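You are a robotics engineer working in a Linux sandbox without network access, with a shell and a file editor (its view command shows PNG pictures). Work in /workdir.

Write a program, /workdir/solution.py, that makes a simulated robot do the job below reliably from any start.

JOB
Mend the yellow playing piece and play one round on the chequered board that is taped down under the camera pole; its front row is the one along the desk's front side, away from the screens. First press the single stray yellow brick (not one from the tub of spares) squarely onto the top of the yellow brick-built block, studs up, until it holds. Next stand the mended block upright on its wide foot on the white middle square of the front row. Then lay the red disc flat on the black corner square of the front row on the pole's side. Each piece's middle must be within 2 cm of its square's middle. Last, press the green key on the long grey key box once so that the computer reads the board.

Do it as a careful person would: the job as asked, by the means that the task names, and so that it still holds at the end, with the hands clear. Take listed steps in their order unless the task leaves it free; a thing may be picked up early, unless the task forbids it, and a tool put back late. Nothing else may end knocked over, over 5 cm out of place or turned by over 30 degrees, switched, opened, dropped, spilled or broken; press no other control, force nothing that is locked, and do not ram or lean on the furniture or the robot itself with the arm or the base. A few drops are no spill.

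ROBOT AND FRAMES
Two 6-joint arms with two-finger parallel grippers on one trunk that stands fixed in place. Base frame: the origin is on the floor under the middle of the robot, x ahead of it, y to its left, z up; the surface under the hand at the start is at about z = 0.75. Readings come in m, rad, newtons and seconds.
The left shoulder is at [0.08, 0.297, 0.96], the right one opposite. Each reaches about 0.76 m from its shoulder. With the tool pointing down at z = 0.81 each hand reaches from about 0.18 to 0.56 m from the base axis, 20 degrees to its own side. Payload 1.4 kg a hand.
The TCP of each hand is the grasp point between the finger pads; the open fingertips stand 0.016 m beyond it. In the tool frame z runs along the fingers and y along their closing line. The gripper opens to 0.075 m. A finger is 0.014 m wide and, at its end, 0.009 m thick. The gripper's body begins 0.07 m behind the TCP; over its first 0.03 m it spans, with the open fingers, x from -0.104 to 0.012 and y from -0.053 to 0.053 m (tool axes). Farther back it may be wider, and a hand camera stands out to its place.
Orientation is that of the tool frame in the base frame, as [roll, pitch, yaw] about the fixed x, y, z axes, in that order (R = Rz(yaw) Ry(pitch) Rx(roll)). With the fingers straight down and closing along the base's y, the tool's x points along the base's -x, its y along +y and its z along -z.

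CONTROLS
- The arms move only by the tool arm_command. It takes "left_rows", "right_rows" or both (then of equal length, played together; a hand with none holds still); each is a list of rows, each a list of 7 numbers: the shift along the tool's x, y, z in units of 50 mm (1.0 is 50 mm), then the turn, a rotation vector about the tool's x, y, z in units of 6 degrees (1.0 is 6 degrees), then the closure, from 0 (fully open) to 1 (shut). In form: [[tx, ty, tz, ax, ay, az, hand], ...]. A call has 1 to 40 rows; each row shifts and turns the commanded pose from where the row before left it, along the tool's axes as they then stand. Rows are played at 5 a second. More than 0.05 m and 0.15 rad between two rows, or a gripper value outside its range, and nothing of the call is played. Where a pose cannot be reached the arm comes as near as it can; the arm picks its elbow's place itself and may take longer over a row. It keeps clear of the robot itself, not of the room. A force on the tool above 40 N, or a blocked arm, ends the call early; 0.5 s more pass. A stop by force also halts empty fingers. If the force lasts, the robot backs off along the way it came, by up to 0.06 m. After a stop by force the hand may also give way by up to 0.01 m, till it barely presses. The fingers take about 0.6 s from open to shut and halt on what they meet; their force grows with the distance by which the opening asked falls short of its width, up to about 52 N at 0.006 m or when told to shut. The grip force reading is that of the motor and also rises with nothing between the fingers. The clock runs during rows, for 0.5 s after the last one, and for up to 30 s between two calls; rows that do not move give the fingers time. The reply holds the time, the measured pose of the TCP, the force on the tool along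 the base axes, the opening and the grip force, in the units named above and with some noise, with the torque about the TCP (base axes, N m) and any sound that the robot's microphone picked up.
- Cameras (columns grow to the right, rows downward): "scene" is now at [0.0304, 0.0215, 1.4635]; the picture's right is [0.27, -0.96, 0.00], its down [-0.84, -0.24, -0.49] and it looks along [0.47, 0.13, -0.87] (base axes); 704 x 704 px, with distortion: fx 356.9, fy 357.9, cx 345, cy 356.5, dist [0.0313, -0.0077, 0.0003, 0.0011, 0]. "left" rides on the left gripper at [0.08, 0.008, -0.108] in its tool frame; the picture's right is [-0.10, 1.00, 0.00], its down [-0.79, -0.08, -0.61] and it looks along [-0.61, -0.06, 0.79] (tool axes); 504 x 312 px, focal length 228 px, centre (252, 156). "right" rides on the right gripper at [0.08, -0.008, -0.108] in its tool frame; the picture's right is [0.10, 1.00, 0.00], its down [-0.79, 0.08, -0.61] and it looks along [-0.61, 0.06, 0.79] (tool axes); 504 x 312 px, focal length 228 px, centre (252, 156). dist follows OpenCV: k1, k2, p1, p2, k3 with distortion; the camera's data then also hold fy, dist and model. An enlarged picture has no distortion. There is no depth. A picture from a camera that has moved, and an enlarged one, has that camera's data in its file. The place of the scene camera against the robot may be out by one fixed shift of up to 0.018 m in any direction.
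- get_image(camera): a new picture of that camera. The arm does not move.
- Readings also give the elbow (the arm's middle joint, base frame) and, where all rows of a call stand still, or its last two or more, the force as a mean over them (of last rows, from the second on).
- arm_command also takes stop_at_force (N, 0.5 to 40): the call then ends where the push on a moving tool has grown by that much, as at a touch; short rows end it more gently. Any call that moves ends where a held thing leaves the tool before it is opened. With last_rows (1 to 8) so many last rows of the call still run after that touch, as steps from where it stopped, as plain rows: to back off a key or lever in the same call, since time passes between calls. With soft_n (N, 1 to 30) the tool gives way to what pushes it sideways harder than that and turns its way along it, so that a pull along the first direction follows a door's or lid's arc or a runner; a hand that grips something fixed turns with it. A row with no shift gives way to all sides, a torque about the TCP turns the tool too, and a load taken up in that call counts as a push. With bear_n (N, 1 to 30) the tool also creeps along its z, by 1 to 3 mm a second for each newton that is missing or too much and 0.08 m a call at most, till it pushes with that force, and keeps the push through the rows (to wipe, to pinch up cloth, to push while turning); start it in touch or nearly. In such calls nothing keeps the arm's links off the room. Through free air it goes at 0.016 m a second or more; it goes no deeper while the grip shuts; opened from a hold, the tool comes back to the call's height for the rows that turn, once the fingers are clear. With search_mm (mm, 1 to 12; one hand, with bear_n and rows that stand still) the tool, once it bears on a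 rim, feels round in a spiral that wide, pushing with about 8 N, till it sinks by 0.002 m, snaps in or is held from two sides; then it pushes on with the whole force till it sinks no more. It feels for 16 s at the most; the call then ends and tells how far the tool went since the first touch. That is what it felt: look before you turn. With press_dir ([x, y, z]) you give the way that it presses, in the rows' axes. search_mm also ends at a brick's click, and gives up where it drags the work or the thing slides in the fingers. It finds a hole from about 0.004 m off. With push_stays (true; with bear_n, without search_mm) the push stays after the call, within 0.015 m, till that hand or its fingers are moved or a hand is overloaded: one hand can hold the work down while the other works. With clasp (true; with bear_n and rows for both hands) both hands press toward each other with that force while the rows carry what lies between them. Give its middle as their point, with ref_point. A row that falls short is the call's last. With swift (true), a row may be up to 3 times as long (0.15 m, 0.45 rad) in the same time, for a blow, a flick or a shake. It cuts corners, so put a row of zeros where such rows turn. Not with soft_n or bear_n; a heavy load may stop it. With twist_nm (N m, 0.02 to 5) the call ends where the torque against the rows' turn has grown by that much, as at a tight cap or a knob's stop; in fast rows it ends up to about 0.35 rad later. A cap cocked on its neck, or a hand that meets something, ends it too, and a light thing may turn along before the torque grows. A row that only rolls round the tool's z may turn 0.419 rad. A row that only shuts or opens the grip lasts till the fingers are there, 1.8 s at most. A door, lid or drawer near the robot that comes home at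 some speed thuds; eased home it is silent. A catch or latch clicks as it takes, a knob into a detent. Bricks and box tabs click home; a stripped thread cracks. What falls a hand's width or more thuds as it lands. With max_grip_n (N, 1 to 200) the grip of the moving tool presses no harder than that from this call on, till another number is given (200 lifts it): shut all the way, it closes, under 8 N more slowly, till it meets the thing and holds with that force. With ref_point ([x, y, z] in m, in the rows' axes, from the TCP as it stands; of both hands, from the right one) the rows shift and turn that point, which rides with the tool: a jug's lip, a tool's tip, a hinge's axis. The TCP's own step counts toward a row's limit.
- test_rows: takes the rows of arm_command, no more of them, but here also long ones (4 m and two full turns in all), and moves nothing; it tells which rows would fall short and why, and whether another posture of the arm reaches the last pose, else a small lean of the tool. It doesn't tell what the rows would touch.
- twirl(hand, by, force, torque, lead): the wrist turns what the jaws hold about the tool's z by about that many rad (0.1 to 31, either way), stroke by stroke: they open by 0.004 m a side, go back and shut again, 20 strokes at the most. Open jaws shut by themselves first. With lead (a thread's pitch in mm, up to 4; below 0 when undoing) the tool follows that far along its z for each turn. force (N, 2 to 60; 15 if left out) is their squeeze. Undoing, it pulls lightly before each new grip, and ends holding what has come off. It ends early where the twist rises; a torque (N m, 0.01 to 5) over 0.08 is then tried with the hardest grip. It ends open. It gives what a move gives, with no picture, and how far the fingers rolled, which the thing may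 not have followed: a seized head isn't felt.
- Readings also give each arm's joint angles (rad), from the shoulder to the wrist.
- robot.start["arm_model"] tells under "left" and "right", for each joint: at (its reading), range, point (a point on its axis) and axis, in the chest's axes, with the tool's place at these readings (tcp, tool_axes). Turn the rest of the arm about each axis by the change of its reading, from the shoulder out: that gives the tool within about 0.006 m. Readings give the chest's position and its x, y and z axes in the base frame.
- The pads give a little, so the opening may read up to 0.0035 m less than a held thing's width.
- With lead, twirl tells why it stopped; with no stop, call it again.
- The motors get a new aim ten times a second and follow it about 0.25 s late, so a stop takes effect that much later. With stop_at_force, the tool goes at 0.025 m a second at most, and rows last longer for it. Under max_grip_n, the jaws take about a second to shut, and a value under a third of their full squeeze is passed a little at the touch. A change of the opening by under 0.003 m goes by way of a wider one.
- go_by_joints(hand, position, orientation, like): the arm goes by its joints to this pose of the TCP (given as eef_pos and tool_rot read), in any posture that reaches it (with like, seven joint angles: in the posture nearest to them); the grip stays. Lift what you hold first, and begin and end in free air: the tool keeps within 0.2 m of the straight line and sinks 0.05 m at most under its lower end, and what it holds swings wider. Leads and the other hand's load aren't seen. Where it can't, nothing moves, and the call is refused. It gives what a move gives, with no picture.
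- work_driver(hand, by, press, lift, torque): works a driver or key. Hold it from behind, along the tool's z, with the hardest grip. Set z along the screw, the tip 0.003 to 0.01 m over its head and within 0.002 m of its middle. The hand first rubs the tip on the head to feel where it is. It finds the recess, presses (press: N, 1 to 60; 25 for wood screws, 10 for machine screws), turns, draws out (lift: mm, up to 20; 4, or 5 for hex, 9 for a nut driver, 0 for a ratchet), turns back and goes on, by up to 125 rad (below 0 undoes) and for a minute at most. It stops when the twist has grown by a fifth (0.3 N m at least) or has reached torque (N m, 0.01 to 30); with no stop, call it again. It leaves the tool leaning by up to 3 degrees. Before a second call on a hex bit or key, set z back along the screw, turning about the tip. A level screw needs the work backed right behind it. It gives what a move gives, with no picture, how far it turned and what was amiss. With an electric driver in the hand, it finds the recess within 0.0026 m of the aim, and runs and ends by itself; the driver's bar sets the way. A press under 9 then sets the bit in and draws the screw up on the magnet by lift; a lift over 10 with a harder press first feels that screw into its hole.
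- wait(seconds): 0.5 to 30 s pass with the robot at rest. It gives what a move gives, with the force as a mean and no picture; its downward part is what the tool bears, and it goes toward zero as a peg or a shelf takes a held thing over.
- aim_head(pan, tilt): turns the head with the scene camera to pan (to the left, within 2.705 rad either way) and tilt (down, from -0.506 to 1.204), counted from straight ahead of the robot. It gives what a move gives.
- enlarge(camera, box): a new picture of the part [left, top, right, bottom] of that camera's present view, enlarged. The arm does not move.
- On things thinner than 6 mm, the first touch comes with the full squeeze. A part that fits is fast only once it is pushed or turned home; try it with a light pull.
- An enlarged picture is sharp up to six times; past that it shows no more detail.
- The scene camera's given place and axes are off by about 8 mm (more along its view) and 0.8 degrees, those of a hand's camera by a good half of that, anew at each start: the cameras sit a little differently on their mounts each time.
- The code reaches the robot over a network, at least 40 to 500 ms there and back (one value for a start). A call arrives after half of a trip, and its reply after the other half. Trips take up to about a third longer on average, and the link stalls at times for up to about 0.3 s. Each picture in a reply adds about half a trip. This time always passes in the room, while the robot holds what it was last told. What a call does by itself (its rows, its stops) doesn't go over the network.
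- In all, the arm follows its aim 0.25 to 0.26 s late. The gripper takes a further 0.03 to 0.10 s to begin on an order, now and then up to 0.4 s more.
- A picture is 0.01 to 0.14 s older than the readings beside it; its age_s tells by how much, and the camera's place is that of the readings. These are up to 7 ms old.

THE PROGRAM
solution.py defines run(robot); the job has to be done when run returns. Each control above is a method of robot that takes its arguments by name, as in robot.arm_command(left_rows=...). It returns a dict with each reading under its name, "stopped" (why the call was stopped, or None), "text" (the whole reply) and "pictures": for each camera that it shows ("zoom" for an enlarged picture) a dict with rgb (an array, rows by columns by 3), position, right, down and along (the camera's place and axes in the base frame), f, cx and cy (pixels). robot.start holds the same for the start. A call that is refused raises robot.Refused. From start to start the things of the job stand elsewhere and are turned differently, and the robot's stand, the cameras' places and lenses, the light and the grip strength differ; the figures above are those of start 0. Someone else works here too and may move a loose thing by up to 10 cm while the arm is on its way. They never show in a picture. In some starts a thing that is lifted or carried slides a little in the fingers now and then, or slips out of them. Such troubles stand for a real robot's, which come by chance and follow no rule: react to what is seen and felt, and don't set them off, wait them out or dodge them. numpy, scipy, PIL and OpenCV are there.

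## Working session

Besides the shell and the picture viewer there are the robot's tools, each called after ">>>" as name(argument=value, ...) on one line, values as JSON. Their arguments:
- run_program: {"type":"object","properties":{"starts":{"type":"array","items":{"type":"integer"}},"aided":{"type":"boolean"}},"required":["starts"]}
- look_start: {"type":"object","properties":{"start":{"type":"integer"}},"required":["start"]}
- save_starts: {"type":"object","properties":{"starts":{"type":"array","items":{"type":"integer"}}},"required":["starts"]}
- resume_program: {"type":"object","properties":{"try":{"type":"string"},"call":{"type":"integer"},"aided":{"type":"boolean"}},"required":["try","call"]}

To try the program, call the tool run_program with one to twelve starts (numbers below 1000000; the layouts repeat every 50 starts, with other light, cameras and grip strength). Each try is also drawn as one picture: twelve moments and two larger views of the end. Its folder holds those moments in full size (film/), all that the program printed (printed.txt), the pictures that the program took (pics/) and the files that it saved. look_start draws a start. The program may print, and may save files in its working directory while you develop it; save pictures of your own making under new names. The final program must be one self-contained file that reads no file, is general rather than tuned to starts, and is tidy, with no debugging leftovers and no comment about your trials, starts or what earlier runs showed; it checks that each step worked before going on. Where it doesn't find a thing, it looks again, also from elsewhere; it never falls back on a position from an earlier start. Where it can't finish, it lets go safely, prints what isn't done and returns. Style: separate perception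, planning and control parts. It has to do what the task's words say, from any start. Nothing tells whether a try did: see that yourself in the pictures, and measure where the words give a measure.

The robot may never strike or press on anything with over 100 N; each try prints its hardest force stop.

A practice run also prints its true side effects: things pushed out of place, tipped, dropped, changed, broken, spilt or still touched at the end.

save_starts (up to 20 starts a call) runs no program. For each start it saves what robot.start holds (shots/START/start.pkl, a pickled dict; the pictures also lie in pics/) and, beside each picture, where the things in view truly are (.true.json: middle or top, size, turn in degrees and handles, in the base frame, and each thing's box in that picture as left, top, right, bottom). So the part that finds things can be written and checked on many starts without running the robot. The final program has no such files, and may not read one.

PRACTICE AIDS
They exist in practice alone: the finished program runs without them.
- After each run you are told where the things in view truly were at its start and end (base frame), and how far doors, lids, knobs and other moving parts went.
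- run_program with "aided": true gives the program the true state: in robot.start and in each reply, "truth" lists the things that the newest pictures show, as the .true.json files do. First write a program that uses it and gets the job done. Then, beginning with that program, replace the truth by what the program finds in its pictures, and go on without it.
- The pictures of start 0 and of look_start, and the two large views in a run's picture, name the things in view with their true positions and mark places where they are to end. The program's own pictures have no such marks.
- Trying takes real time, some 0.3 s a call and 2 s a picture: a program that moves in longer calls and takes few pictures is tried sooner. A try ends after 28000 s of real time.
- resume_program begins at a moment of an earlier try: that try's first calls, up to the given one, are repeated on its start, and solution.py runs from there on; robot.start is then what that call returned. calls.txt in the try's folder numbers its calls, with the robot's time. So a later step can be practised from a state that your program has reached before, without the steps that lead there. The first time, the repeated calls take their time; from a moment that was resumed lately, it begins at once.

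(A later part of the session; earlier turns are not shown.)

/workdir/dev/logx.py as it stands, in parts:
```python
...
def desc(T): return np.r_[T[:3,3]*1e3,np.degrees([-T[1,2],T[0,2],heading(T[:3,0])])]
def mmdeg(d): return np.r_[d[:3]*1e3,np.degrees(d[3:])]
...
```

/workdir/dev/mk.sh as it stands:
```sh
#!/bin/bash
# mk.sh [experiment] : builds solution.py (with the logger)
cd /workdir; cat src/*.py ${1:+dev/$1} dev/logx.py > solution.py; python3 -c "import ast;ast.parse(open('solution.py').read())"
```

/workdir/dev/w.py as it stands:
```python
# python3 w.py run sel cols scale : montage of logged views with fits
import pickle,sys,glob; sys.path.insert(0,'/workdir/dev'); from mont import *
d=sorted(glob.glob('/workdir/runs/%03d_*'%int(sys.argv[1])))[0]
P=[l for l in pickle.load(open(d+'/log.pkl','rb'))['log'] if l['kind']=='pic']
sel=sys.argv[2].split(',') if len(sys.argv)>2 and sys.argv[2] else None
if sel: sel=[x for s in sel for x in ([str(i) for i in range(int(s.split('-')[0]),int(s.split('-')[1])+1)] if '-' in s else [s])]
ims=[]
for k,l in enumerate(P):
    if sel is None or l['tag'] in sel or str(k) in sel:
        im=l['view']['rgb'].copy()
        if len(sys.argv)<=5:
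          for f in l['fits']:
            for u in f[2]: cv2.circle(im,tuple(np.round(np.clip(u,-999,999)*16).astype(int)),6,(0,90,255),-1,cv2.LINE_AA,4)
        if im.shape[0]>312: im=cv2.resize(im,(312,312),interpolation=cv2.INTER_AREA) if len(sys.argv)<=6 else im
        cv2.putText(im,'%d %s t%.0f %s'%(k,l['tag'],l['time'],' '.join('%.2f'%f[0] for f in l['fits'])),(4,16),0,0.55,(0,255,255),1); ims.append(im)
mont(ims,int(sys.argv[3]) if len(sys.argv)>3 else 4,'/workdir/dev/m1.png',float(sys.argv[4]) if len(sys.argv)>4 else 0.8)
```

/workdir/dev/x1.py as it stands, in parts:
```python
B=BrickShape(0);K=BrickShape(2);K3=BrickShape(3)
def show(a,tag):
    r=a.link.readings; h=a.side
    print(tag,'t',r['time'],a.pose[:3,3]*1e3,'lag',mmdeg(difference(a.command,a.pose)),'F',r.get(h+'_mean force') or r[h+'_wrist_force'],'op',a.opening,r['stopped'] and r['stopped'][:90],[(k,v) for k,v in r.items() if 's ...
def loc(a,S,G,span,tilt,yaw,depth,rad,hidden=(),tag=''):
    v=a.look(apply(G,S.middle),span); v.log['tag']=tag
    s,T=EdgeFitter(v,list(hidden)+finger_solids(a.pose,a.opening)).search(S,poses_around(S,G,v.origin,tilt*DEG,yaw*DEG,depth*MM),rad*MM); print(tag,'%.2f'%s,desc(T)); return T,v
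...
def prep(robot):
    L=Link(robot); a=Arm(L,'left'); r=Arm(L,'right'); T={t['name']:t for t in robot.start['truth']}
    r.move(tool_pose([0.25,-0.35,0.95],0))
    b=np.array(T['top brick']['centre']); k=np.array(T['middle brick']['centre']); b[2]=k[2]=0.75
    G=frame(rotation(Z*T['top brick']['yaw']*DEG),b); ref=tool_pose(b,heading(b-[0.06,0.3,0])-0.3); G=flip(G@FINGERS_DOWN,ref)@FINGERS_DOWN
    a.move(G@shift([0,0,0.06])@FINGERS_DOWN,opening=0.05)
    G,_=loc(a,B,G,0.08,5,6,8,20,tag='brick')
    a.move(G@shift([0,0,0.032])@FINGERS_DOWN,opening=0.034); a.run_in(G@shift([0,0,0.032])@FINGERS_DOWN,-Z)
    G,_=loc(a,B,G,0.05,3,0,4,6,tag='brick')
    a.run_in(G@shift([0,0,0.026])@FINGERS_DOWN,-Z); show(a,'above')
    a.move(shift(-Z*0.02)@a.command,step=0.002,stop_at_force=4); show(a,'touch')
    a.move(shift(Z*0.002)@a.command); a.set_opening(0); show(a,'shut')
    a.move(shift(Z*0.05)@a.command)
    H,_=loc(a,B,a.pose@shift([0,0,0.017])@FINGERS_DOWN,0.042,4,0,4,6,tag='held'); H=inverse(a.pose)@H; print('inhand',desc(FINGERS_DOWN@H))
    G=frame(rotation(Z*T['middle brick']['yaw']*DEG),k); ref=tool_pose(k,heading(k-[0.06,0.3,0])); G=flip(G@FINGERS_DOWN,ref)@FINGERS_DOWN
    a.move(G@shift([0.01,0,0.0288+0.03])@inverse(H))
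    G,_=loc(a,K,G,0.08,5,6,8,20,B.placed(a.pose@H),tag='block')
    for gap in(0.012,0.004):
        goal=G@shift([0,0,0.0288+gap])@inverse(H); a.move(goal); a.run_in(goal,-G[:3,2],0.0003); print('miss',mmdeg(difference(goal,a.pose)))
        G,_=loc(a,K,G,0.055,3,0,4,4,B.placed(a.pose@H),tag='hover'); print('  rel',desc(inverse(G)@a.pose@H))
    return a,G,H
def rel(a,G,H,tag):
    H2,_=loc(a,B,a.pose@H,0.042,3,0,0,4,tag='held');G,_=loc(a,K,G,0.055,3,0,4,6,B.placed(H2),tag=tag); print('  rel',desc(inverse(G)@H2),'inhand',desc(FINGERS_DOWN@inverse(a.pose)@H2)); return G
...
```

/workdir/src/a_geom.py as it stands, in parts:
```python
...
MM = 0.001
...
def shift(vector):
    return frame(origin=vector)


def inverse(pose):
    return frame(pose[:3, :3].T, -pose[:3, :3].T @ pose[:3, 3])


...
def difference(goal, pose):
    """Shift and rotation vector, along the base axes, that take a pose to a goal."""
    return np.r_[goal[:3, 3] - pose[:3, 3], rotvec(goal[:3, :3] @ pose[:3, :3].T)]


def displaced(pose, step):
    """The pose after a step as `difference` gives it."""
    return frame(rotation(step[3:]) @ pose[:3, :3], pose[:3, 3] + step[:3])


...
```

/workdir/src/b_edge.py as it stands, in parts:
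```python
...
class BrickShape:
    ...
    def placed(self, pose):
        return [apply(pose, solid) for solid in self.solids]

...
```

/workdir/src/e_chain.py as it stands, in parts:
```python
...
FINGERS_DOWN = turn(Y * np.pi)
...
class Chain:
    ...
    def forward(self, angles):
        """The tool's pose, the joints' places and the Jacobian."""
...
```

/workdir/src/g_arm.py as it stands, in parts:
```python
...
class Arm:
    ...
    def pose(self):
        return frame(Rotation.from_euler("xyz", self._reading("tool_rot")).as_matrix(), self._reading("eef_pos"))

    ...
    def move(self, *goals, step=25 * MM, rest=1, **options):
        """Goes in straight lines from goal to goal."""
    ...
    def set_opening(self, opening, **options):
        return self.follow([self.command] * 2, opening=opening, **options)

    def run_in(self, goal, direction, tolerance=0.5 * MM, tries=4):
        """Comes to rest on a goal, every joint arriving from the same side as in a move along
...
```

>>> run_program(starts=[0,1,25], aided=true)

```text
start 0: the program ran to its end; ended at 145 s after 113 calls; force stops 0; side effects: block/cap is still touched; picture: runs/011_start0/film.png
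truly, at the start (base frame, m): middle brick middle [0.296, 0.117, 0.774], turned 129.0 degrees; block middle [0.302, 0.122, 0.755], turned 129.0 degrees; front centre square top [0.479, 0.163, 0.753], turned -90.0 degrees; disc middle [0.254, 0.031, 0.753], turned -83.0 degrees; front right square top [0.479, 0.105, 0.753], turned -90.0 degrees; read key middle [0.499, -0.144, 0.782], slid to -0.0 (shut 0.0, open 0.002); top brick middle [0.27, 0.23, 0.755], turned -90.0 degrees; lower brick middle [0.296, 0.117, 0.764], turned 129.0 degrees; foot brick middle [0.29, 0.112, 0.755], turned 129.0 degrees; hint key middle [0.499, -0.178, 0.781], slid to -0.0 (shut 0.0, open 0.002); new key middle [0.499, -0.212, 0.781], slid to -0.0 (shut 0.0, open 0.002); key box middle [0.495, -0.22, 0.765], turned -90.0 degrees; save key middle [0.499, -0.246, 0.781], slid to -0.0 (shut 0.0, open 0.002); level dial middle [0.497, -0.29, 0.788], turned to 0.0 degrees (shut 0.0, open 70.0); white wire middle [0.5, 0.5, 0.754]; camera shutter middle [0.523, 0.141, 1.225], slid to 0.022 (shut 0.0, open 0.022)
truly, at the end (base frame, m): middle brick middle [0.299, 0.12, 0.774], turned 129.0 degrees; block middle [0.305, 0.125, 0.755], turned 129.0 degrees; front centre square top [0.479, 0.163, 0.753], turned -90.0 degrees; disc middle [0.254, 0.031, 0.753], turned -83.0 degrees; front right square top [0.479, 0.105, 0.753], turned -90.0 degrees; read key middle [0.499, -0.144, 0.782], slid to -0.0 (shut 0.0, open 0.002); top brick middle [0.298, 0.12, 0.8], turned -51.0 degrees; lower brick middle [0.299, 0.12, 0.764], turned 129.0 degrees; foot brick middle [0.293, 0.115, 0.755], turned 129.0 degrees; level dial middle [0.497, -0.29, 0.788], turned to 0.0 degrees (shut 0.0, open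 70.0); save key middle [0.499, -0.246, 0.781], slid to -0.0 (shut 0.0, open 0.002); new key middle [0.499, -0.212, 0.781], slid to -0.0 (shut 0.0, open 0.002); key box middle [0.495, -0.22, 0.765], turned -90.0 degrees; hint key middle [0.499, -0.178, 0.781], slid to -0.0 (shut 0.0, open 0.002); piece tray middle [0.525, -0.435, 0.761], turned -90.0 degrees; kitchen scale tare button middle [0.434, -0.675, 0.769], slid to -0.0 (shut 0.0, open 0.002)
truly, parts that move: read key slides from 0 (shut) to 2 (open) mm: -0 at the start, -0 to -0 on the way, -0 at the end; hint key slides from 0 (shut) to 2 (open) mm: -0 at the start, -0 to -0 on the way, -0 at the end; new key slides from 0 (shut) to 2 (open) mm: -0 at the start, -0 to -0 on the way, -0 at the end; save key slides from 0 (shut) to 2 (open) mm: -0 at the start, -0 to -0 on the way, -0 at the end; level dial turns from 0 (shut) to 70 (open) degrees: 0 at the start, 0 to 0 on the way, 0 at the end; camera shutter slides from 0 (shut) to 22 (open) mm: 22 at the start, 22 to 22 on the way, 22 at the end; kitchen scale tare button slides from 0 (shut) to 2 (open) mm: -0 at the start, -0 to -0 on the way, -0 at the end
down t 83.3 [293.2 105.  792.9] lag [-1.4 -0.6 -9.8  0.1  0.4 -0.1] F [-0.9, 0.4, 7.95] op 0.0143 None []
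held 0.74 [293.6 103.8 775.3  -3.5  -1.3 -50. ]
down 0.74 [293.6 102.5 747.6  -3.5  -0.8 -49.9]
  rel [ 0.6  0.  27.8  0.4 -0.3 -0.1] inhand [  0.2   0.1 -17.6   0.6  -0.3  -0. ]
10.1 ; 12.3 ; 15.3 ; 17.3 ; 20.5 ; 22.4 ; 25.4 ; 27.8 ; 29.9 ; 30.9 ; 32.6 ; 35.0 ; 
held 0.74 [294.2 103.2 767.7  -2.1  -0.8 -50.3]
snap 0.77 [293.9 102.5 740.6  -3.   -0.5 -50.1]
  rel [ 0.8 -0.  27.1  0.8  0.4 -0.1] inhand [  0.3   0.  -17.7   0.6  -0.4  -0.1]
unload t 106.6 [296.6 103.7 792.5] lag [ -2.6   0.4 -11.1   0.2   0.8  -0. ] F [0.9, -1.2, 6.8] op 0.0143 None []
held 0.74 [297.  103.  775.1  -2.1  -1.5 -50.1]
unload 0.74 [297.1 101.9 747.2  -3.   -0.8 -50. ]
  rel [ 0.5 -0.  27.9  1.1  0.3 -0.1] inhand [  0.    0.1 -17.4   0.6  -0.2   0.1]
up t 109.8 [292.  107.5 811.3] lag [ 4.6 -3.8  6.2 -1.  -0.9  0.1] F [-0.1, 0.2, -2.6] op 0.0143 None []
held 0.73 [292.6 106.8 793.2  -0.3  -1.9 -49.9]
up 0.74 [296.5 101.9 749.1  -3.4  -1.1 -50.2]
  rel [-3.6 -0.9 44.4  2.5  1.9  0.3] inhand [  0.6   0.3 -18.1   2.1  -0.4   0.3]
=== attempt 2
creep [4.1, 3.2, 1.4, 0.2]
hover 0.77 [297.3 102.2 748.5  -3.2  -0.9 -50.2]
  rel [-0.6 -0.9 34.5  0.1 -0.5 -0.1]
creep [1.2, 2.8, 2.1, 2.0, 1.2]
hover 0.76 [297.1 102.5 748.7  -3.3  -1.  -50.2]
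  rel [-0.9 -0.1 32.1  0.   0.5 -0.1]
down t 120.3 [296.  105.4 792.7] lag [ 0.3  0.5 -9.6  0.2  0.1  0.1] F [0.38, -0.14, 7.77] op 0.0143 None []
held 0.74 [296.4 104.3 775.1  -3.   -1.3 -49.9]
down 0.75 [296.5 103.1 747.4  -3.4  -1.  -50.2]
  rel [ 0.6  0.1 27.7  0.5  0.1  0.2] inhand [  0.2   0.1 -17.6   0.7  -0.3   0.2]
9.4 ; 12.1 ; 14.6 ; 17.2 ; 19.9 ; 21.7 ; 24.2 ; 27.2 ; 29.1 ; 30.9 ; 32.8 ; 34.7 ; 
held 0.73 [297.5 104.7 767.4  -1.4  -1.1 -49.9]
snap 0.75 [297.3 103.9 740.5  -3.5  -1.1 -50. ]
  rel [ 1.1 -0.  26.9  1.3  1.5  0.1] inhand [  0.3   0.1 -17.8   0.7  -0.5   0.1]
unload t 141.1 [298.9 104.8 792.4] lag [ -1.8   0.6 -11.2   0.1   0.7   0.1] F [1.6, -0.6, 9.0] op 0.0143 None []
held 0.73 [299.5 104.1 774.7  -1.6  -1.8 -50.1]
unload 0.75 [299.5 103.3 747.1  -2.9  -1.  -50. ]
  rel [ 0.7 -0.  27.5  1.5  0.5 -0. ] inhand [  0.3   0.1 -17.8   0.7  -0.5   0. ]
up t 144.3 [294.2 108.9 810.9] lag [ 4.7 -4.1  6.5 -0.7 -0.8  0.1] F [0.5, 0.1, -3.1] op 0.0143 None []
held 0.73 [294.7 108.  792.6  -1.   -0.5 -50.3]
up 0.55 [297.6 103.5 749.6  -2.3  -0.  -50.5]
  rel [-4.  -0.4 43.1  1.2  0.7  0.3] inhand [  0.7  -0.  -18.3   0.3  -0.3  -0. ]

start 1: the program ran to its end; ended at 221 s after 152 calls; force stops 1, the hardest at 44 N; side effects: block tipped; block/lower tipped; block/foot tipped; block/lower was pushed out of place; block/lower came off; block/cap is still touched; picture: runs/011_start1/film.png
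truly, at the start (base frame, m): middle brick middle [0.368, 0.158, 0.774], turned -154.0 degrees; block middle [0.365, 0.165, 0.755], turned -154.0 degrees; front centre square top [0.479, 0.163, 0.753], turned -90.0 degrees; disc middle [0.221, -0.052, 0.753], turned -60.0 degrees; front right square top [0.479, 0.105, 0.753], turned -90.0 degrees; read key middle [0.499, -0.144, 0.782], slid to -0.0 (shut 0.0, open 0.002); top brick middle [0.27, 0.23, 0.755], turned -90.0 degrees; lower brick middle [0.368, 0.158, 0.764], turned -154.0 degrees; foot brick middle [0.372, 0.151, 0.755], turned -154.0 degrees; white wire middle [0.5, 0.5, 0.754]; red wire middle [0.539, 0.518, 0.754]; new key middle [0.499, -0.212, 0.781], slid to -0.0 (shut 0.0, open 0.002); blue data plug middle [0.619, 0.459, 0.758], turned -62.0 degrees; camera shutter middle [0.523, 0.141, 1.225], slid to 0.022 (shut 0.0, open 0.022); key box middle [0.495, -0.22, 0.765], turned -90.0 degrees; save key middle [0.499, -0.246, 0.781], slid to -0.0 (shut 0.0, open 0.002)
truly, at the end (base frame, m): middle brick middle [0.365, 0.042, 0.765], turned 73.0 degrees; block middle [0.38, 0.117, 0.758], turned -147.0 degrees; front centre square top [0.479, 0.163, 0.753], turned -90.0 degrees; disc middle [0.221, -0.052, 0.753], turned -60.0 degrees; front right square top [0.479, 0.105, 0.753], turned -90.0 degrees; read key middle [0.499, -0.144, 0.782], slid to -0.0 (shut 0.0, open 0.002); top brick middle [0.363, 0.129, 0.778], turned 32.0 degrees; foot brick middle [0.346, 0.048, 0.759], turned 73.0 degrees; lower brick middle [0.358, 0.044, 0.759], turned 73.0 degrees; level dial middle [0.497, -0.29, 0.788], turned to 0.0 degrees (shut 0.0, open 70.0); save key middle [0.499, -0.246, 0.781],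 slid to -0.0 (shut 0.0, open 0.002); new key middle [0.499, -0.212, 0.781], slid to -0.0 (shut 0.0, open 0.002); key box middle [0.495, -0.22, 0.765], turned -90.0 degrees; hint key middle [0.499, -0.178, 0.781], slid to -0.0 (shut 0.0, open 0.002); piece tray middle [0.525, -0.435, 0.761], turned -90.0 degrees; white wire middle [0.5, 0.5, 0.754]
truly, parts that move: read key slides from 0 (shut) to 2 (open) mm: -0 at the start, -0 to -0 on the way, -0 at the end; new key slides from 0 (shut) to 2 (open) mm: -0 at the start, -0 to -0 on the way, -0 at the end; camera shutter slides from 0 (shut) to 22 (open) mm: 22 at the start, 22 to 22 on the way, 22 at the end; save key slides from 0 (shut) to 2 (open) mm: -0 at the start, -0 to -0 on the way, -0 at the end; level dial turns from 0 (shut) to 70 (open) degrees: 0 at the start, 0 to 0 on the way, 0 at the end; hint key slides from 0 (shut) to 2 (open) mm: -0 at the start, -0 to -0 on the way, -0 at the end
  -1.1  20.2]
down 0.36 [363.2 139.9 736.4  -6.8  -4.6  23.4]
  rel [ 1.7 -1.5 39.6  1.   3.4 -2.7] inhand [  1.8  -0.2 -16.6  -0.4  -0.9  -0.2]
7.9 ; 10.4 ; 11.4 ; 13.1 ; 14.8 ; 16.3 ; 15.8 ; 19.0 ; 20.4 ; 21.9 ; 24.5 ; 26.8 ; 29.1 ; 30.0 ; 30.8 ; 33.9 ; 
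held 0.60 [368.7 128.  759.9  -8.3  -2.7  21. ]
snap 0.19 [358.4 140.1 730.4  -9.7  -2.6  23.8]
  rel [  3.7 -20.1  26.6   1.2  -0.7  -2.9] inhand [  2.2  -0.2 -16.6   1.1  -4.9  -0.2]
unload t 173.9 [369.7 128.3 782.9] lag [ -2.7   2.3 -10.5   1.2   0.8  -0.5] F [0.1, 1.2, 4.4] op 0.0146 None []
held 0.61 [371.  125.3 767.4 -10.9  -1.7  20.6]
unload 0.13 [359.5 134.2 725.  -10.   -2.   23.9]
  rel [  5.2 -20.   39.8  -0.7   0.6  -3.2] inhand [  1.5  -0.2 -15.7   0.5  -2.6  -0.6]
up t 178.1 [363.  131.3 804.3] lag [ 6.7 -3.   3.6 -0.7 -0.7 -0.2] F [0.7, 0.3, -2.2] op 0.0146 None []
held 0.64 [364.1 128.4 788.9 -10.4  -1.2  20.8]
up 0.19 [360.2 134.7 725.8 -11.4  -1.2  24.1]
  rel [ -3.1 -19.1  60.4   0.9  -0.5  -3.5] inhand [  1.4  -0.2 -15.7   0.2  -2.7  -0.7]
=== attempt 2
creep [13.8, 10.1, 3.3, 3.2, 4.0]
hover 0.13 [361.4 130.3 720.1 -12.6  -1.8  26.4]
  rel [ 0.  -2.6 42.4  0.1  0.1 -2.2]
creep [1.0, 1.4, 0.8, 1.8, 2.1]
hover 0.16 [367.  128.9 719.8 -10.6  -3.6  30.8]
  rel [-5.3  2.6 38.3 -1.4  3.9 -3.1]
creep [5.7, 5.9, 6.4, 12.0, 6.1]
hover 0.20 [367.6 127.6 722.9  -9.7  -3.8  30.7]
  rel [-5.2 -2.2 36.6 -1.6  2.2  0.1]
down t 199.9 [359.6 132.1 774.1] lag [  1.6   7.7 -27.7   3.3  -0.7   0.5] F [-5.58, 4.8, 21.6] op 0.0146 None []
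held 0.63 [361.7 129.1 757.9 -10.9  -5.1  31.6]
down 0.23 [375.5 122.3 717.9 -12.7  -6.   30.8]
  rel [-9.3  2.8 41.7  2.1 -0.1  0.8] inhand [  2.2  -0.1 -16.5   0.3  -5.4  -0.1]
24.0 ; 26.6 ; 28.8 ; 29.4 ; 31.7 ; 33.2 ; 
held 0.63 [359.8 126.3 752.6 -12.1  -2.7  31.7]
snap 0.23 [372.1 118.4 713.8 -15.6  -6.7  30.4]
  rel [-8.1  1.2 40.6  5.2  1.6  1.8] inhand [  2.3  -0.1 -16.6   0.4  -5.5  -0.3]
unload t 215.2 [360.1 128.4 775.8] lag [ -1.8   1.3 -10.9   1.6  -0.1  -0.3] F [0.6, 2.7, 9.9] op 0.0146 None []
held 0.62 [361.5 124.5 759.8 -13.9  -2.6  31.8]
unload 0.19 [376.3 114.6 709.1 -13.4  -7.7  31.1]
  rel [-7.9  1.9 53.1  2.3  4.6  2. ] inhand [  2.1  -0.2 -16.4   0.2  -5.3  -0.4]
up t 219.4 [361.1 130.4 788.5] lag [-1.  -2.  12.3 -1.2  0.6 -0.2] F [-0.6, 0.1, -1.4] op 0.0146 None []
held 0.64 [362.2 126.9 772.9 -14.   -1.9  31.9]
up 0.22 [383.2 111.6 722.5 -16.9  -4.3  29.5]
  rel [-14.9   8.1  54.    3.9   0.6   2.6] inhand [  1.7  -0.1 -16.   -0.2  -3.5  -0.1]

start 25: the program ran to its end; ended at 167 s after 128 calls; force stops 0; side effects: block/cap is still touched; picture: runs/011_start25/film.png
truly, at the start (base frame, m): middle brick middle [0.286, 0.071, 0.774], turned 24.0 degrees; block middle [0.289, 0.064, 0.755], turned 24.0 degrees; front centre square top [0.579, 0.113, 0.753], turned -90.0 degrees; disc middle [0.266, -0.074, 0.753], turned 117.0 degrees; front right square top [0.579, 0.055, 0.753], turned -90.0 degrees; read key middle [0.599, -0.194, 0.782], slid to -0.0 (shut 0.0, open 0.002); top brick middle [0.37, 0.18, 0.755], turned -90.0 degrees; lower brick middle [0.286, 0.071, 0.764], turned 24.0 degrees; foot brick middle [0.283, 0.078, 0.755], turned 24.0 degrees; hint key middle [0.599, -0.228, 0.781],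 slid to -0.0 (shut 0.0, open 0.002); new key middle [0.599, -0.262, 0.781], slid to -0.0 (shut 0.0, open 0.002); key box middle [0.595, -0.27, 0.765], turned -90.0 degrees; save key middle [0.599, -0.296, 0.781], slid to -0.0 (shut 0.0, open 0.002); level dial middle [0.597, -0.34, 0.788], turned to 0.0 degrees (shut 0.0, open 70.0); camera shutter middle [0.623, 0.091, 1.225], slid to 0.022 (shut 0.0, open 0.022); white wire middle [0.6, 0.45, 0.754]
truly, at the end (base frame, m): middle brick middle [0.282, 0.027, 0.774], turned 24.0 degrees; block middle [0.285, 0.019, 0.755], turned 24.0 degrees; front centre square top [0.579, 0.113, 0.753], turned -90.0 degrees; disc middle [0.266, -0.074, 0.753], turned 117.0 degrees; front right square top [0.579, 0.055, 0.753], turned -90.0 degrees; read key middle [0.599, -0.194, 0.782], slid to -0.0 (shut 0.0, open 0.002); top brick middle [0.282, 0.024, 0.801], turned 24.0 degrees; lower brick middle [0.282, 0.027, 0.764], turned 24.0 degrees; foot brick middle [0.279, 0.034, 0.755], turned 24.0 degrees; level dial middle [0.597, -0.34, 0.788], turned to 0.0 degrees (shut 0.0, open 70.0); save key middle [0.599, -0.296, 0.781], slid to -0.0 (shut 0.0, open 0.002); new key middle [0.599, -0.262, 0.781], slid to -0.0 (shut 0.0, open 0.002); key box middle [0.595, -0.27, 0.765], turned -90.0 degrees; hint key middle [0.599, -0.228, 0.781], slid to -0.0 (shut 0.0, open 0.002); piece tray middle [0.625, -0.485, 0.761], turned -90.0 degrees
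truly, parts that move: read key slides from 0 (shut) to 2 (open) mm: -0 at the start, -0 to -0 on the way, -0 at the end; hint key slides from 0 (shut) to 2 (open) mm: -0 at the start, -0 to -0 on the way, -0 at the end; new key slides from 0 (shut) to 2 (open) mm: -0 at the start, -0 to -0 on the way, -0 at the end; save key slides from 0 (shut) to 2 (open) mm: -0 at the start, -0 to -0 on the way, -0 at the end; level dial turns from 0 (shut) to 70 (open) degrees: 0 at the start, 0 to 0 on the way, 0 at the end; camera shutter slides from 0 (shut) to 22 (open) mm: 22 at the start, 22 to 22 on the way, 22 at the end
 61.3 753.   -0.1   1.2  25.1]
  rel [-0.6  0.5 31.9  0.1 -1.5  0.2]
down t 103.8 [280.1  58.6 796.8] lag [-0.6  1.5 -7.9  0.1  0.2 -0.3] F [-0.36, 0.29, 4.9] op 0.0145 None []
held 0.69 [283.2  59.9 780.4   0.2  -1.4  24.8]
down 0.72 [281.6  60.  752.5   0.4  -0.   25.1]
  rel [ 1.5 -0.6 27.9 -0.8 -1.2 -0.3] inhand [  3.5  -0.1 -16.3  -0.4  -1.9  -0.1]
7.1 ; 9.1 ; 10.8 ; 13.5 ; 16.3 ; 18.7 ; 21.1 ; 23.2 ; 25.9 ; 28.4 ; 29.1 ; 30.8 ; 32.8 ; 35.0 ; 
held 0.68 [283.5  45.6 772.   -3.3   0.2  24.9]
snap 0.41 [277.7  55.2 757.1   2.1   2.   25.2]
  rel [  0.9 -10.5  15.5  -5.7   0.7  -0.4] inhand [  3.9  -0.2 -16.8  -0.2  -2.3   0.2]
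unload t 128.3 [282.4  41.  796.1] lag [ -1.8   4.4 -11.1   1.3   0.3  -0.2] F [-0.6, 0.6, 5.3] op 0.0145 None []
held 0.66 [285.4  40.8 779.3  -4.9  -0.3  24.9]
unload 0.36 [278.4  46.7 752.7  -3.4  -2.9  24.6]
  rel [  4.5 -10.3  25.8  -0.2   2.9   0.6] inhand [  3.8  -0.3 -16.7  -0.5  -2.3  -0. ]
up t 131.7 [278.2  42.9 815.1] lag [ 4.2 -1.9  6.  -0.9 -0.9  0. ] F [-1.6, 2.4, -2.2] op 0.0145 None []
held 0.75 [280.4  42.9 799.   -4.1   1.9  24.9]
up 0.75 [281.1  44.5 753.8  -0.8   0.2  25.5]
  rel [-1.7 -1.6 45.2 -2.3  3.  -0.6] inhand [  3.2  -0.1 -15.9  -0.1  -1.    0. ]
=== attempt 2
creep [1.2, 2.4, 0.3, 0.1]
hover 0.72 [281.2  44.4 753.7   0.2   0.5  25.7]
  rel [-0.1  0.8 32.6 -0.9  0.2 -0.2]
down t 138.3 [281.5  40.2 795.8] lag [ -0.2   2.8 -10.3   0.4   0.2  -0.1] F [-0.13, 0.76, 6.5] op 0.0145 None []
held 0.66 [285.3  41.5 778.2  -0.1  -1.5  25.3]
down 0.75 [283.   41.6 752.6  -0.2   1.   26. ]
  rel [ 1.5 -0.9 25.7 -1.  -2.3 -0.6] inhand [  4.5  -0.1 -17.5   0.2  -2.9   0.2]
8.5 ; 10.6 ; 13.2 ; 14.6 ; 17.6 ; 19.3 ; 21.7 ; 24.1 ; 26.7 ; 28.2 ; 29.3 ; 30.5 ; 32.7 ; 35.2 ; 
held 0.68 [284.9  25.1 772.4  -4.3   0.6  25.4]
snap 0.41 [279.4  33.9 755.6   0.1   2.6  26.4]
  rel [ 0.3 -9.9 17.  -4.9  0.2 -1. ] inhand [  3.8  -0.2 -16.5   0.1  -2.4   0.2]
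unload t 163.0 [284.   20.4 796.5] lag [ -1.8   4.9 -11.4   1.3   0.1  -0.3] F [0.9, 1.8, 6.7] op 0.0145 None []
held 0.67 [286.9  19.8 779.6  -6.4  -0.   25.3]
unload 0.34 [280.1  27.6 748.    0.   -0.8  25.9]
  rel [  3.1 -10.2  31.5  -5.4   3.5  -0.5] inhand [  3.9  -0.3 -16.7  -0.8  -2.5  -0.1]
up t 166.4 [279.6  22.  815.7] lag [ 4.4 -1.6  5.8 -1.  -1.   0.1] F [0.6, 1.5, -1.1] op 0.0145 None []
held 0.75 [281.6  21.5 799.6  -5.9   2.3  25. ]
up 0.74 [279.9  23.8 754.2  -0.3   0.6  25.3]
  rel [ 0.  -2.7 45.4 -4.3  4.  -0.3] inhand [  3.2  -0.3 -15.9  -0.6  -1.   -0.2]
```

```bash
cd /workdir/dev; f(){ grep -v '^hover\|^up 0\|^down 0\|^held\|^unload 0\|^creep' ../runs/$1/printed.txt | cut -c1-230 | head -$2; }; f 011_start0 26 | tail -16; echo; f 011_start1 26; echo; f 011_start25 24; python3 - <<'EOF'
import pickle,glob
for d in sorted(glob.glob('/workdir/runs/0[01][0189]_*')):
    try: L=pickle.load(open(d+'/log.pkl','rb'))['log']
    except: continue
    print(d,[(l['r']['time'],l['r']['heard']) for l in L if l['kind']=='move' and l['r'].get('heard')])
EOF
```

```text
  rel [ 2.   0.5 34.1  0.  -0.3  0.3]
=== attempt 0
  rel [ 0.5 -0.3 32.2  0.2 -0.  -0. ]
down t 60.6 [291.9 104.5 792.7] lag [ -2.2   0.7 -11.6   0.3   0.4  -0. ] F [-1.46, 1.65, 8.18] op 0.0143 None []
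  rel [ 0.8 -0.1 28.   0.8  0.7 -0. ] inhand [  0.    0.1 -17.4   0.9  -0.1  -0.1]
11.0 ; 14.3 ; 16.2 ; 19.1 ; 21.2 ; 23.7 pop; 
snap 0.75 [293.  101.8 745.4  -3.5  -0.9 -50. ]
  rel [ 0.7 -0.2 27.5  0.5 -0.  -0.2] inhand [  0.1  -0.  -17.5   0.3  -0.3  -0.2]
unload t 72.6 [293.2 104.  793.1] lag [-0.7 -0.1 -6.8 -0.2  0.2 -0. ] F [0.1, 0.2, 6.7] op 0.0143 None []
  rel [ 0.5 -0.  28.   1.1 -0.   0.1] inhand [  0.1   0.1 -17.4   1.   -0.1  -0. ]
up t 75.5 [290.2 107.2 811.2] lag [ 3.  -3.2  6.9 -0.8 -0.9  0. ] F [0.1, 0.2, -1.8] op 0.0143 None []
  rel [-1.8 -1.1 43.6  0.5  0.8 -0.1] inhand [  0.9  -0.1 -18.5   0.3  -1.   -0.2]
=== attempt 1
  rel [ 0.5 -0.  33.3 -0.1 -0.1 -0. ]
down t 83.3 [293.2 105.  792.9] lag [-1.4 -0.6 -9.8  0.1  0.4 -0.1] F [-0.9, 0.4, 7.95] op 0.0143 None []
  rel [ 0.6  0.  27.8  0.4 -0.3 -0.1] inhand [  0.2   0.1 -17.6   0.6  -0.3  -0. ]

brick 0.75 [270.1 233.1 753.8   2.1  -0.8 -90.2]
brick 0.75 [269.7 232.3 753.2   1.7  -0.6 -90.3]
above t 26.1 [269.5 231.5 778.4] lag [-2.   0.7 -1.7  0.3  0.   0.1] F [0.4, 0.5, 1.4] op 0.0341 None []
touch t 28.6 [270.2 230.6 767.6] lag [0. 0. 0. 0. 0. 0.] F [1.4, -1.2, -0.2] op 0.0341 stopped in row 8 (left hand): the force on the tool changed by as much as was asked; the c []
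shut t 31.1 [268.1 231.8 768.1] lag [ 2.1 -1.2  1.5 -0.3 -0.3 -0. ] F [0.39, 0.27, -0.21] op 0.0147 None []
inhand [  2.   -0.1 -16.7   0.2  -2.3  -0.6]
block 0.63 [367.3 159.5 751.6   0.8  -0.9  26.2]
miss [-0.1 -0.3  0.1  0.1 -0.1  0. ]
  rel [ 1.   1.4 41.3 -0.2  0.1  0.4]
miss [ 0.4 -0.4  3.1 -0.3 -0.3  0. ]
  rel [ 0.1  0.2 29.6  0.  -1.7 -0.2]
=== attempt 0
  rel [ 1.7 -1.2 31.7 -0.   0.5 -0.6]
  rel [ 3.5 -1.2 33.9  0.   0.9  0.2]
  rel [-0.8 -0.5 32.8 -0.2 -1.1 -0.1]
down t 80.3 [364.2 155.5 796.2] lag [ 0.6 -0.3 -5.7 -0.1  0.4 -0.3] F [-0.6, -0.01, 3.53] op 0.0146 None []
  rel [ 0.3 -0.5 29.  -0.7 -0.7  1. ] inhand [  1.5  -0.1 -16.2  -0.1  -0.5  -0.2]
4.9 ; 6.2 ; 8.9 ; 10.7 ; 13.2 ; 15.7 ; 17.3 ; 19.4 ; 21.7 ; 23.6 ; 25.9 ; 27.7 ; 29.4 ; 30.8 ; 32.5 pop; 
snap 0.27 [362.6 149.7 749.8   1.2  -2.8  25.1]
  rel [ 3.6 -8.5 21.7 -4.   5.3  0.8] inhand [  1.1  -0.2 -15.7  -0.2  -0.3  -0.7]
unload t 113.4 [371.8 137.4 793.7] lag [ -4.3   6.7 -10.3   1.9   1.5  -0.4] F [-0.3, 0.8, 4.6] op 0.0146 None [('heard', 'pop')]
  rel [  2.7 -23.8  23.4  -4.1   3.5   0.9] inhand [  1.7  -0.3 -16.5  -0.   -0.8  -0.8]
up t 117.6 [366.  140.2 815.1] lag [ 5.8 -2.8  3.6 -0.7 -1.1 -0.1] F [-0.6, 1.2, -2.0] op 0.0146 None []
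  rel [  0.7 -18.   42.3  -2.    1.4   1.7] inhand [  1.2  -0.2 -15.9  -0.1  -0.4  -0.4]
=== attempt 1
  rel [-0.6  5.3 39.5  1.8  1.8  1.2]

brick 0.78 [368.3 179.4 752.3   0.4  -0.  -89. ]
brick 0.77 [368.5 179.5 751.8   0.4   0.7 -89. ]
above t 25.7 [368.4 179.2 777.9] lag [-2.6  0.9 -3.5  0.6  0.6  0.2] F [-0.3, 0.6, 1.8] op 0.0343 None []
touch t 28.0 [366.3 180.2 765.6] lag [0. 0. 0. 0. 0. 0.] F [-1.1, 1.3, 1.2] op 0.0343 stopped in row 9 (left hand): the force on the tool changed by as much as was asked; the c []
shut t 30.2 [365.  181.2 766.7] lag [ 1.3 -1.   0.9 -0.4 -0.4 -0. ] F [-2.41, 1.97, 0.3] op 0.0145 None []
inhand [  3.1  -0.1 -15.9  -0.4  -1.3   0.3]
block 0.70 [284.4  68.  753.5  -0.2   0.7  25.1]
miss [-1.5 -0.3 -0.7  0.1  0.2 -0.2]
  rel [ 0.9 -1.1 42.  -0.3 -0.6  0.2]
miss [-0.4  1.1 -0.4 -0.1  0.3 -0.2]
  rel [ 0.4 -0.6 33.  -0.4  0.6  0.1]
=== attempt 0
  rel [ 1.5 -4.1 33.7 -0.4 -0.5  0.4]
  rel [-0.4  0.6 32.6  0.1  0.8  0.5]
down t 69.8 [284.9  65.7 795.7] lag [-1.3  2.5 -7.2  0.1  0.2 -0.1] F [-0.63, -0.24, 4.22] op 0.0145 None []
  rel [ 2.7 -4.1 26.3 -0.8 -0.9  0.4] inhand [  4.   -0.2 -17.   -0.4  -2.4   0.3]
6.4 ; 9.6 ; 11.9 ; 13.4 ; 17.0 ; 18.7 ; 21.6 ; 22.8 ; 25.5 pop; 
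snap 0.64 [283.6  61.2 751.   -3.5  -1.6  24. ]
  rel [ 2.6 -5.8 25.2  2.3  1.6  1.6] inhand [  3.8  -0.  -16.7   0.4  -2.2   0.6]
unload t 88.6 [285.1  56.1 796.3] lag [-0.2  1.9 -6.9  0.6 -0.3 -0.1] F [-1.2, 2.4, 4.6] op 0.0145 None []
  rel [ 1.8 -4.8 27.3 -2.9  0.8  0.3] inhand [  3.6  -0.2 -16.5  -0.3  -2.1   0.3]
up t 91.9 [281.6  58.4 815.7] lag [ 3.5 -2.3  5.6 -0.7 -0.7  0.1] F [0.5, -0.3, -2.2] op 0.0145 None []
  rel [ 0.3 -3.7 45.9 -2.3  3.5 -0.5] inhand [  3.1  -0.2 -15.8  -0.7  -0.7  -0.2]
=== attempt 1
/workdir/runs/008_start0 []
/workdir/runs/009_start0 [(66.7, 'pop, snap')]
/workdir/runs/010_start0 [(158.8, 'pop')]
/workdir/runs/011_start0 [(69.7, 'pop')]
/workdir/runs/011_start1 [(108.6, 'pop'), (113.4, 'pop')]
/workdir/runs/011_start25 [(85.2, 'pop')]
```

```bash
cd /workdir/dev; grep -v '^held' ../runs/011_start25/printed.txt | cut -c1-150 | sed -n '7,29p'; echo;  grep -v '^held' ../runs/011_start1/printed.txt | cut -c1-150 | sed -n '7,27p'; sed -i 's|sorted(glob.glob(./workdir/runs/%03d_\*.%int(sys.argv\[1\])))\[0\]|sorted(glob.glob("/workdir/runs/%03d_start%s"%(int(sys.argv[1].split(":")[0]),(sys.argv[1].split(":")+["*"])[1])))[0]|' w.py; python3 w.py 11:25 "2-13" 4 0.9
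```

```text
block 0.70 [284.4  68.  753.5  -0.2   0.7  25.1]
miss [-1.5 -0.3 -0.7  0.1  0.2 -0.2]
hover 0.71 [284.3  68.8 752.9  -0.3   1.1  25.1]
  rel [ 0.9 -1.1 42.  -0.3 -0.6  0.2]
miss [-0.4  1.1 -0.4 -0.1  0.3 -0.2]
hover 0.71 [284.5  68.5 753.2   0.4   0.5  25.2]
  rel [ 0.4 -0.6 33.  -0.4  0.6  0.1]
=== attempt 0
creep [0.7, 0.5, 1.7, 1.7, 1.8]
hover 0.72 [283.9  69.6 753.2   0.1   0.7  25.1]
  rel [ 1.5 -4.1 33.7 -0.4 -0.5  0.4]
creep [4.2, 3.0, 1.4, 0.8, 1.8]
hover 0.73 [283.7  69.6 753.2   0.3   0.1  24.8]
  rel [-0.4  0.6 32.6  0.1  0.8  0.5]
down t 69.8 [284.9  65.7 795.7] lag [-1.3  2.5 -7.2  0.1  0.2 -0.1] F [-0.63, -0.24, 4.22] op 0.0145 None []
down 0.73 [283.8  69.7 752.3   0.2   0.4  24.9]
  rel [ 2.7 -4.1 26.3 -0.8 -0.9  0.4] inhand [  4.   -0.2 -17.   -0.4  -2.4   0.3]
6.4 ; 9.6 ; 11.9 ; 13.4 ; 17.0 ; 18.7 ; 21.6 ; 22.8 ; 25.5 pop; 
snap 0.64 [283.6  61.2 751.   -3.5  -1.6  24. ]
  rel [ 2.6 -5.8 25.2  2.3  1.6  1.6] inhand [  3.8  -0.  -16.7   0.4  -2.2   0.6]
unload t 88.6 [285.1  56.1 796.3] lag [-0.2  1.9 -6.9  0.6 -0.3 -0.1] F [-1.2, 2.4, 4.6] op 0.0145 None []
unload 0.73 [283.3  59.7 752.4  -0.4   1.4  24.9]
  rel [ 1.8 -4.8 27.3 -2.9  0.8  0.3] inhand [  3.6  -0.2 -16.5  -0.3  -2.1   0.3]

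block 0.63 [367.3 159.5 751.6   0.8  -0.9  26.2]
miss [-0.1 -0.3  0.1  0.1 -0.1  0. ]
hover 0.64 [367.  158.2 750.9   1.   -0.8  25.8]
  rel [ 1.   1.4 41.3 -0.2  0.1  0.4]
miss [ 0.4 -0.4  3.1 -0.3 -0.3  0. ]
hover 0.65 [365.6 158.2 751.    0.6   1.   25.9]
  rel [ 0.1  0.2 29.6  0.  -1.7 -0.2]
=== attempt 0
creep [0.5, 1.0, 1.9, 1.9, 0.7]
hover 0.66 [364.3 158.5 751.    0.8   0.6  26.3]
  rel [ 1.7 -1.2 31.7 -0.   0.5 -0.6]
creep [2.2, 1.9, 1.7, 1.1, 2.2]
hover 0.63 [362.3 157.9 751.3   1.2  -0.6  26. ]
  rel [ 3.5 -1.2 33.9  0.   0.9  0.2]
creep [3.9, 2.0, 1.5, 0.4]
hover 0.67 [362.7 158.1 751.5   0.7   0.2  26.2]
  rel [-0.8 -0.5 32.8 -0.2 -1.1 -0.1]
down t 80.3 [364.2 155.5 796.2] lag [ 0.6 -0.3 -5.7 -0.1  0.4 -0.3] F [-0.6, -0.01, 3.53] op 0.0146 None []
down 0.64 [365.  156.2 751.   -0.1   0.3  25.4]
  rel [ 0.3 -0.5 29.  -0.7 -0.7  1. ] inhand [  1.5  -0.1 -16.2  -0.1  -0.5  -0.2]
4.9 ; 6.2 ; 8.9 ; 10.7 ; 13.2 ; 15.7 ; 17.3 ; 19.4 ; 21.7 ; 23.6 ; 25.9 ; 27.7 ; 29.4 ; 30.8 ; 32.5 pop; 
```

View /workdir/dev/m1.png

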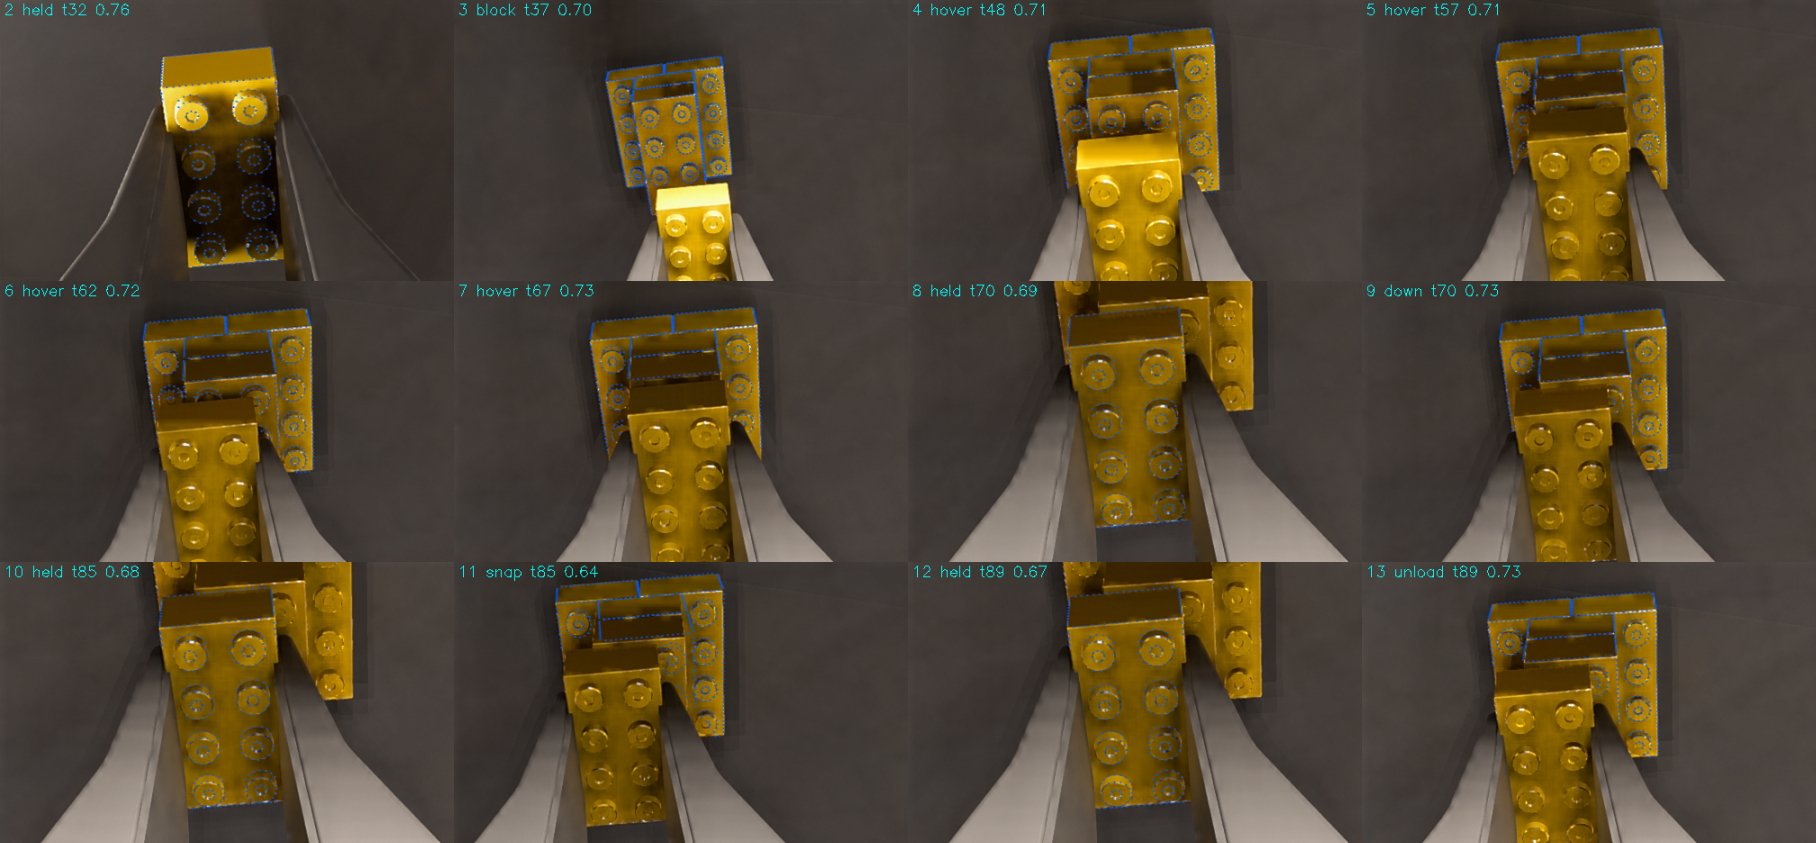

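```bash
cd /workdir/dev; python3 - <<'EOF'
s=open('x0.py').read()
s=s.replace("a.move(shift(Z*0.002)@a.command); a.set_opening(0); show(a,'shut')",
"""goal=G@FINGERS_DOWN; goal[:3,3]=G[:3,3]+G[:3,2]*(inverse(G)@a.pose)[2,3]+Z*0.0035; a.run_in(goal,-Z,0.001,3); show(a,'raised'); a.set_opening(0); show(a,'shut')""")
s=s.replace("for gap in(0.012,0.004)","for gap in(0.012,)").replace("0.0003)","0.002,1)")
open('x0.py','w').write(s)
open('x2.py','w').write('''
KS=np.array([80,80,80,10,10,10.])
def seat(a,G,H):
    for attempt in range(8):
        goal=G@shift([0,0,0.0288+0.004])@inverse(H); a.run_in(goal,-G[:3,2],0.8*MM,3)
        G,_=loc(a,K,G,0.055,0,3,4,4,B.placed(a.pose@H),tag='hover'); d=desc(inverse(G)@a.pose@H); print('  rel',d)
        if np.hypot(*d[:2])>1.1: continue
        a.move(shift(-G[:3,2]*(d[2]-28.8+4)*MM)@a.command,step=0.002,rest=2); show(a,'down')
        G,_=loc(a,K,G,0.055,0,3,4,4,B.placed(a.pose@H),tag='down'); d=desc(inverse(G)@a.pose@H); print('  rel',d)
        if np.hypot(*d[:2])<1.1 and d[2]<29.6: return G
def push(a,n,f):
    J=a.chain.forward(a.angles)[2]; a.move(displaced(a.command,J@(J.T@np.r_[-n*f,0,0,0]/KS)),step=0.003,rest=2)
def run(robot):
    a,G,H=prep(robot)
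    for attempt in range(2):
        print('=== attempt',attempt)
        G=seat(a,G,H); c0=a.command; p0=a.pose
        for i in range(14):
            push(a,Z,2.7); r=a.link.readings; print('  F',np.array(r['left_mean force']),r['left_moment'],mmdeg(difference(a.pose,p0)),r.get('heard',''))
            if r.get('heard') or r['left_mean force'][2]>29: break
        G=rel(a,G,H,'snap')
        a.move(c0,step=0.008); show(a,'unload')
        a.move(shift(Z*0.025)@a.pose,step=0.005); show(a,'up'); G=rel(a,shift(Z*0.01)@G,H,'up')
        if (inverse(G)@a.pose@H)[2,3]<0.0305: print('HOLDS'); break
''')
EOF
cat x0.py x2.py > x1.py; ./mk.sh x1.py
```

```text
(no output)
```

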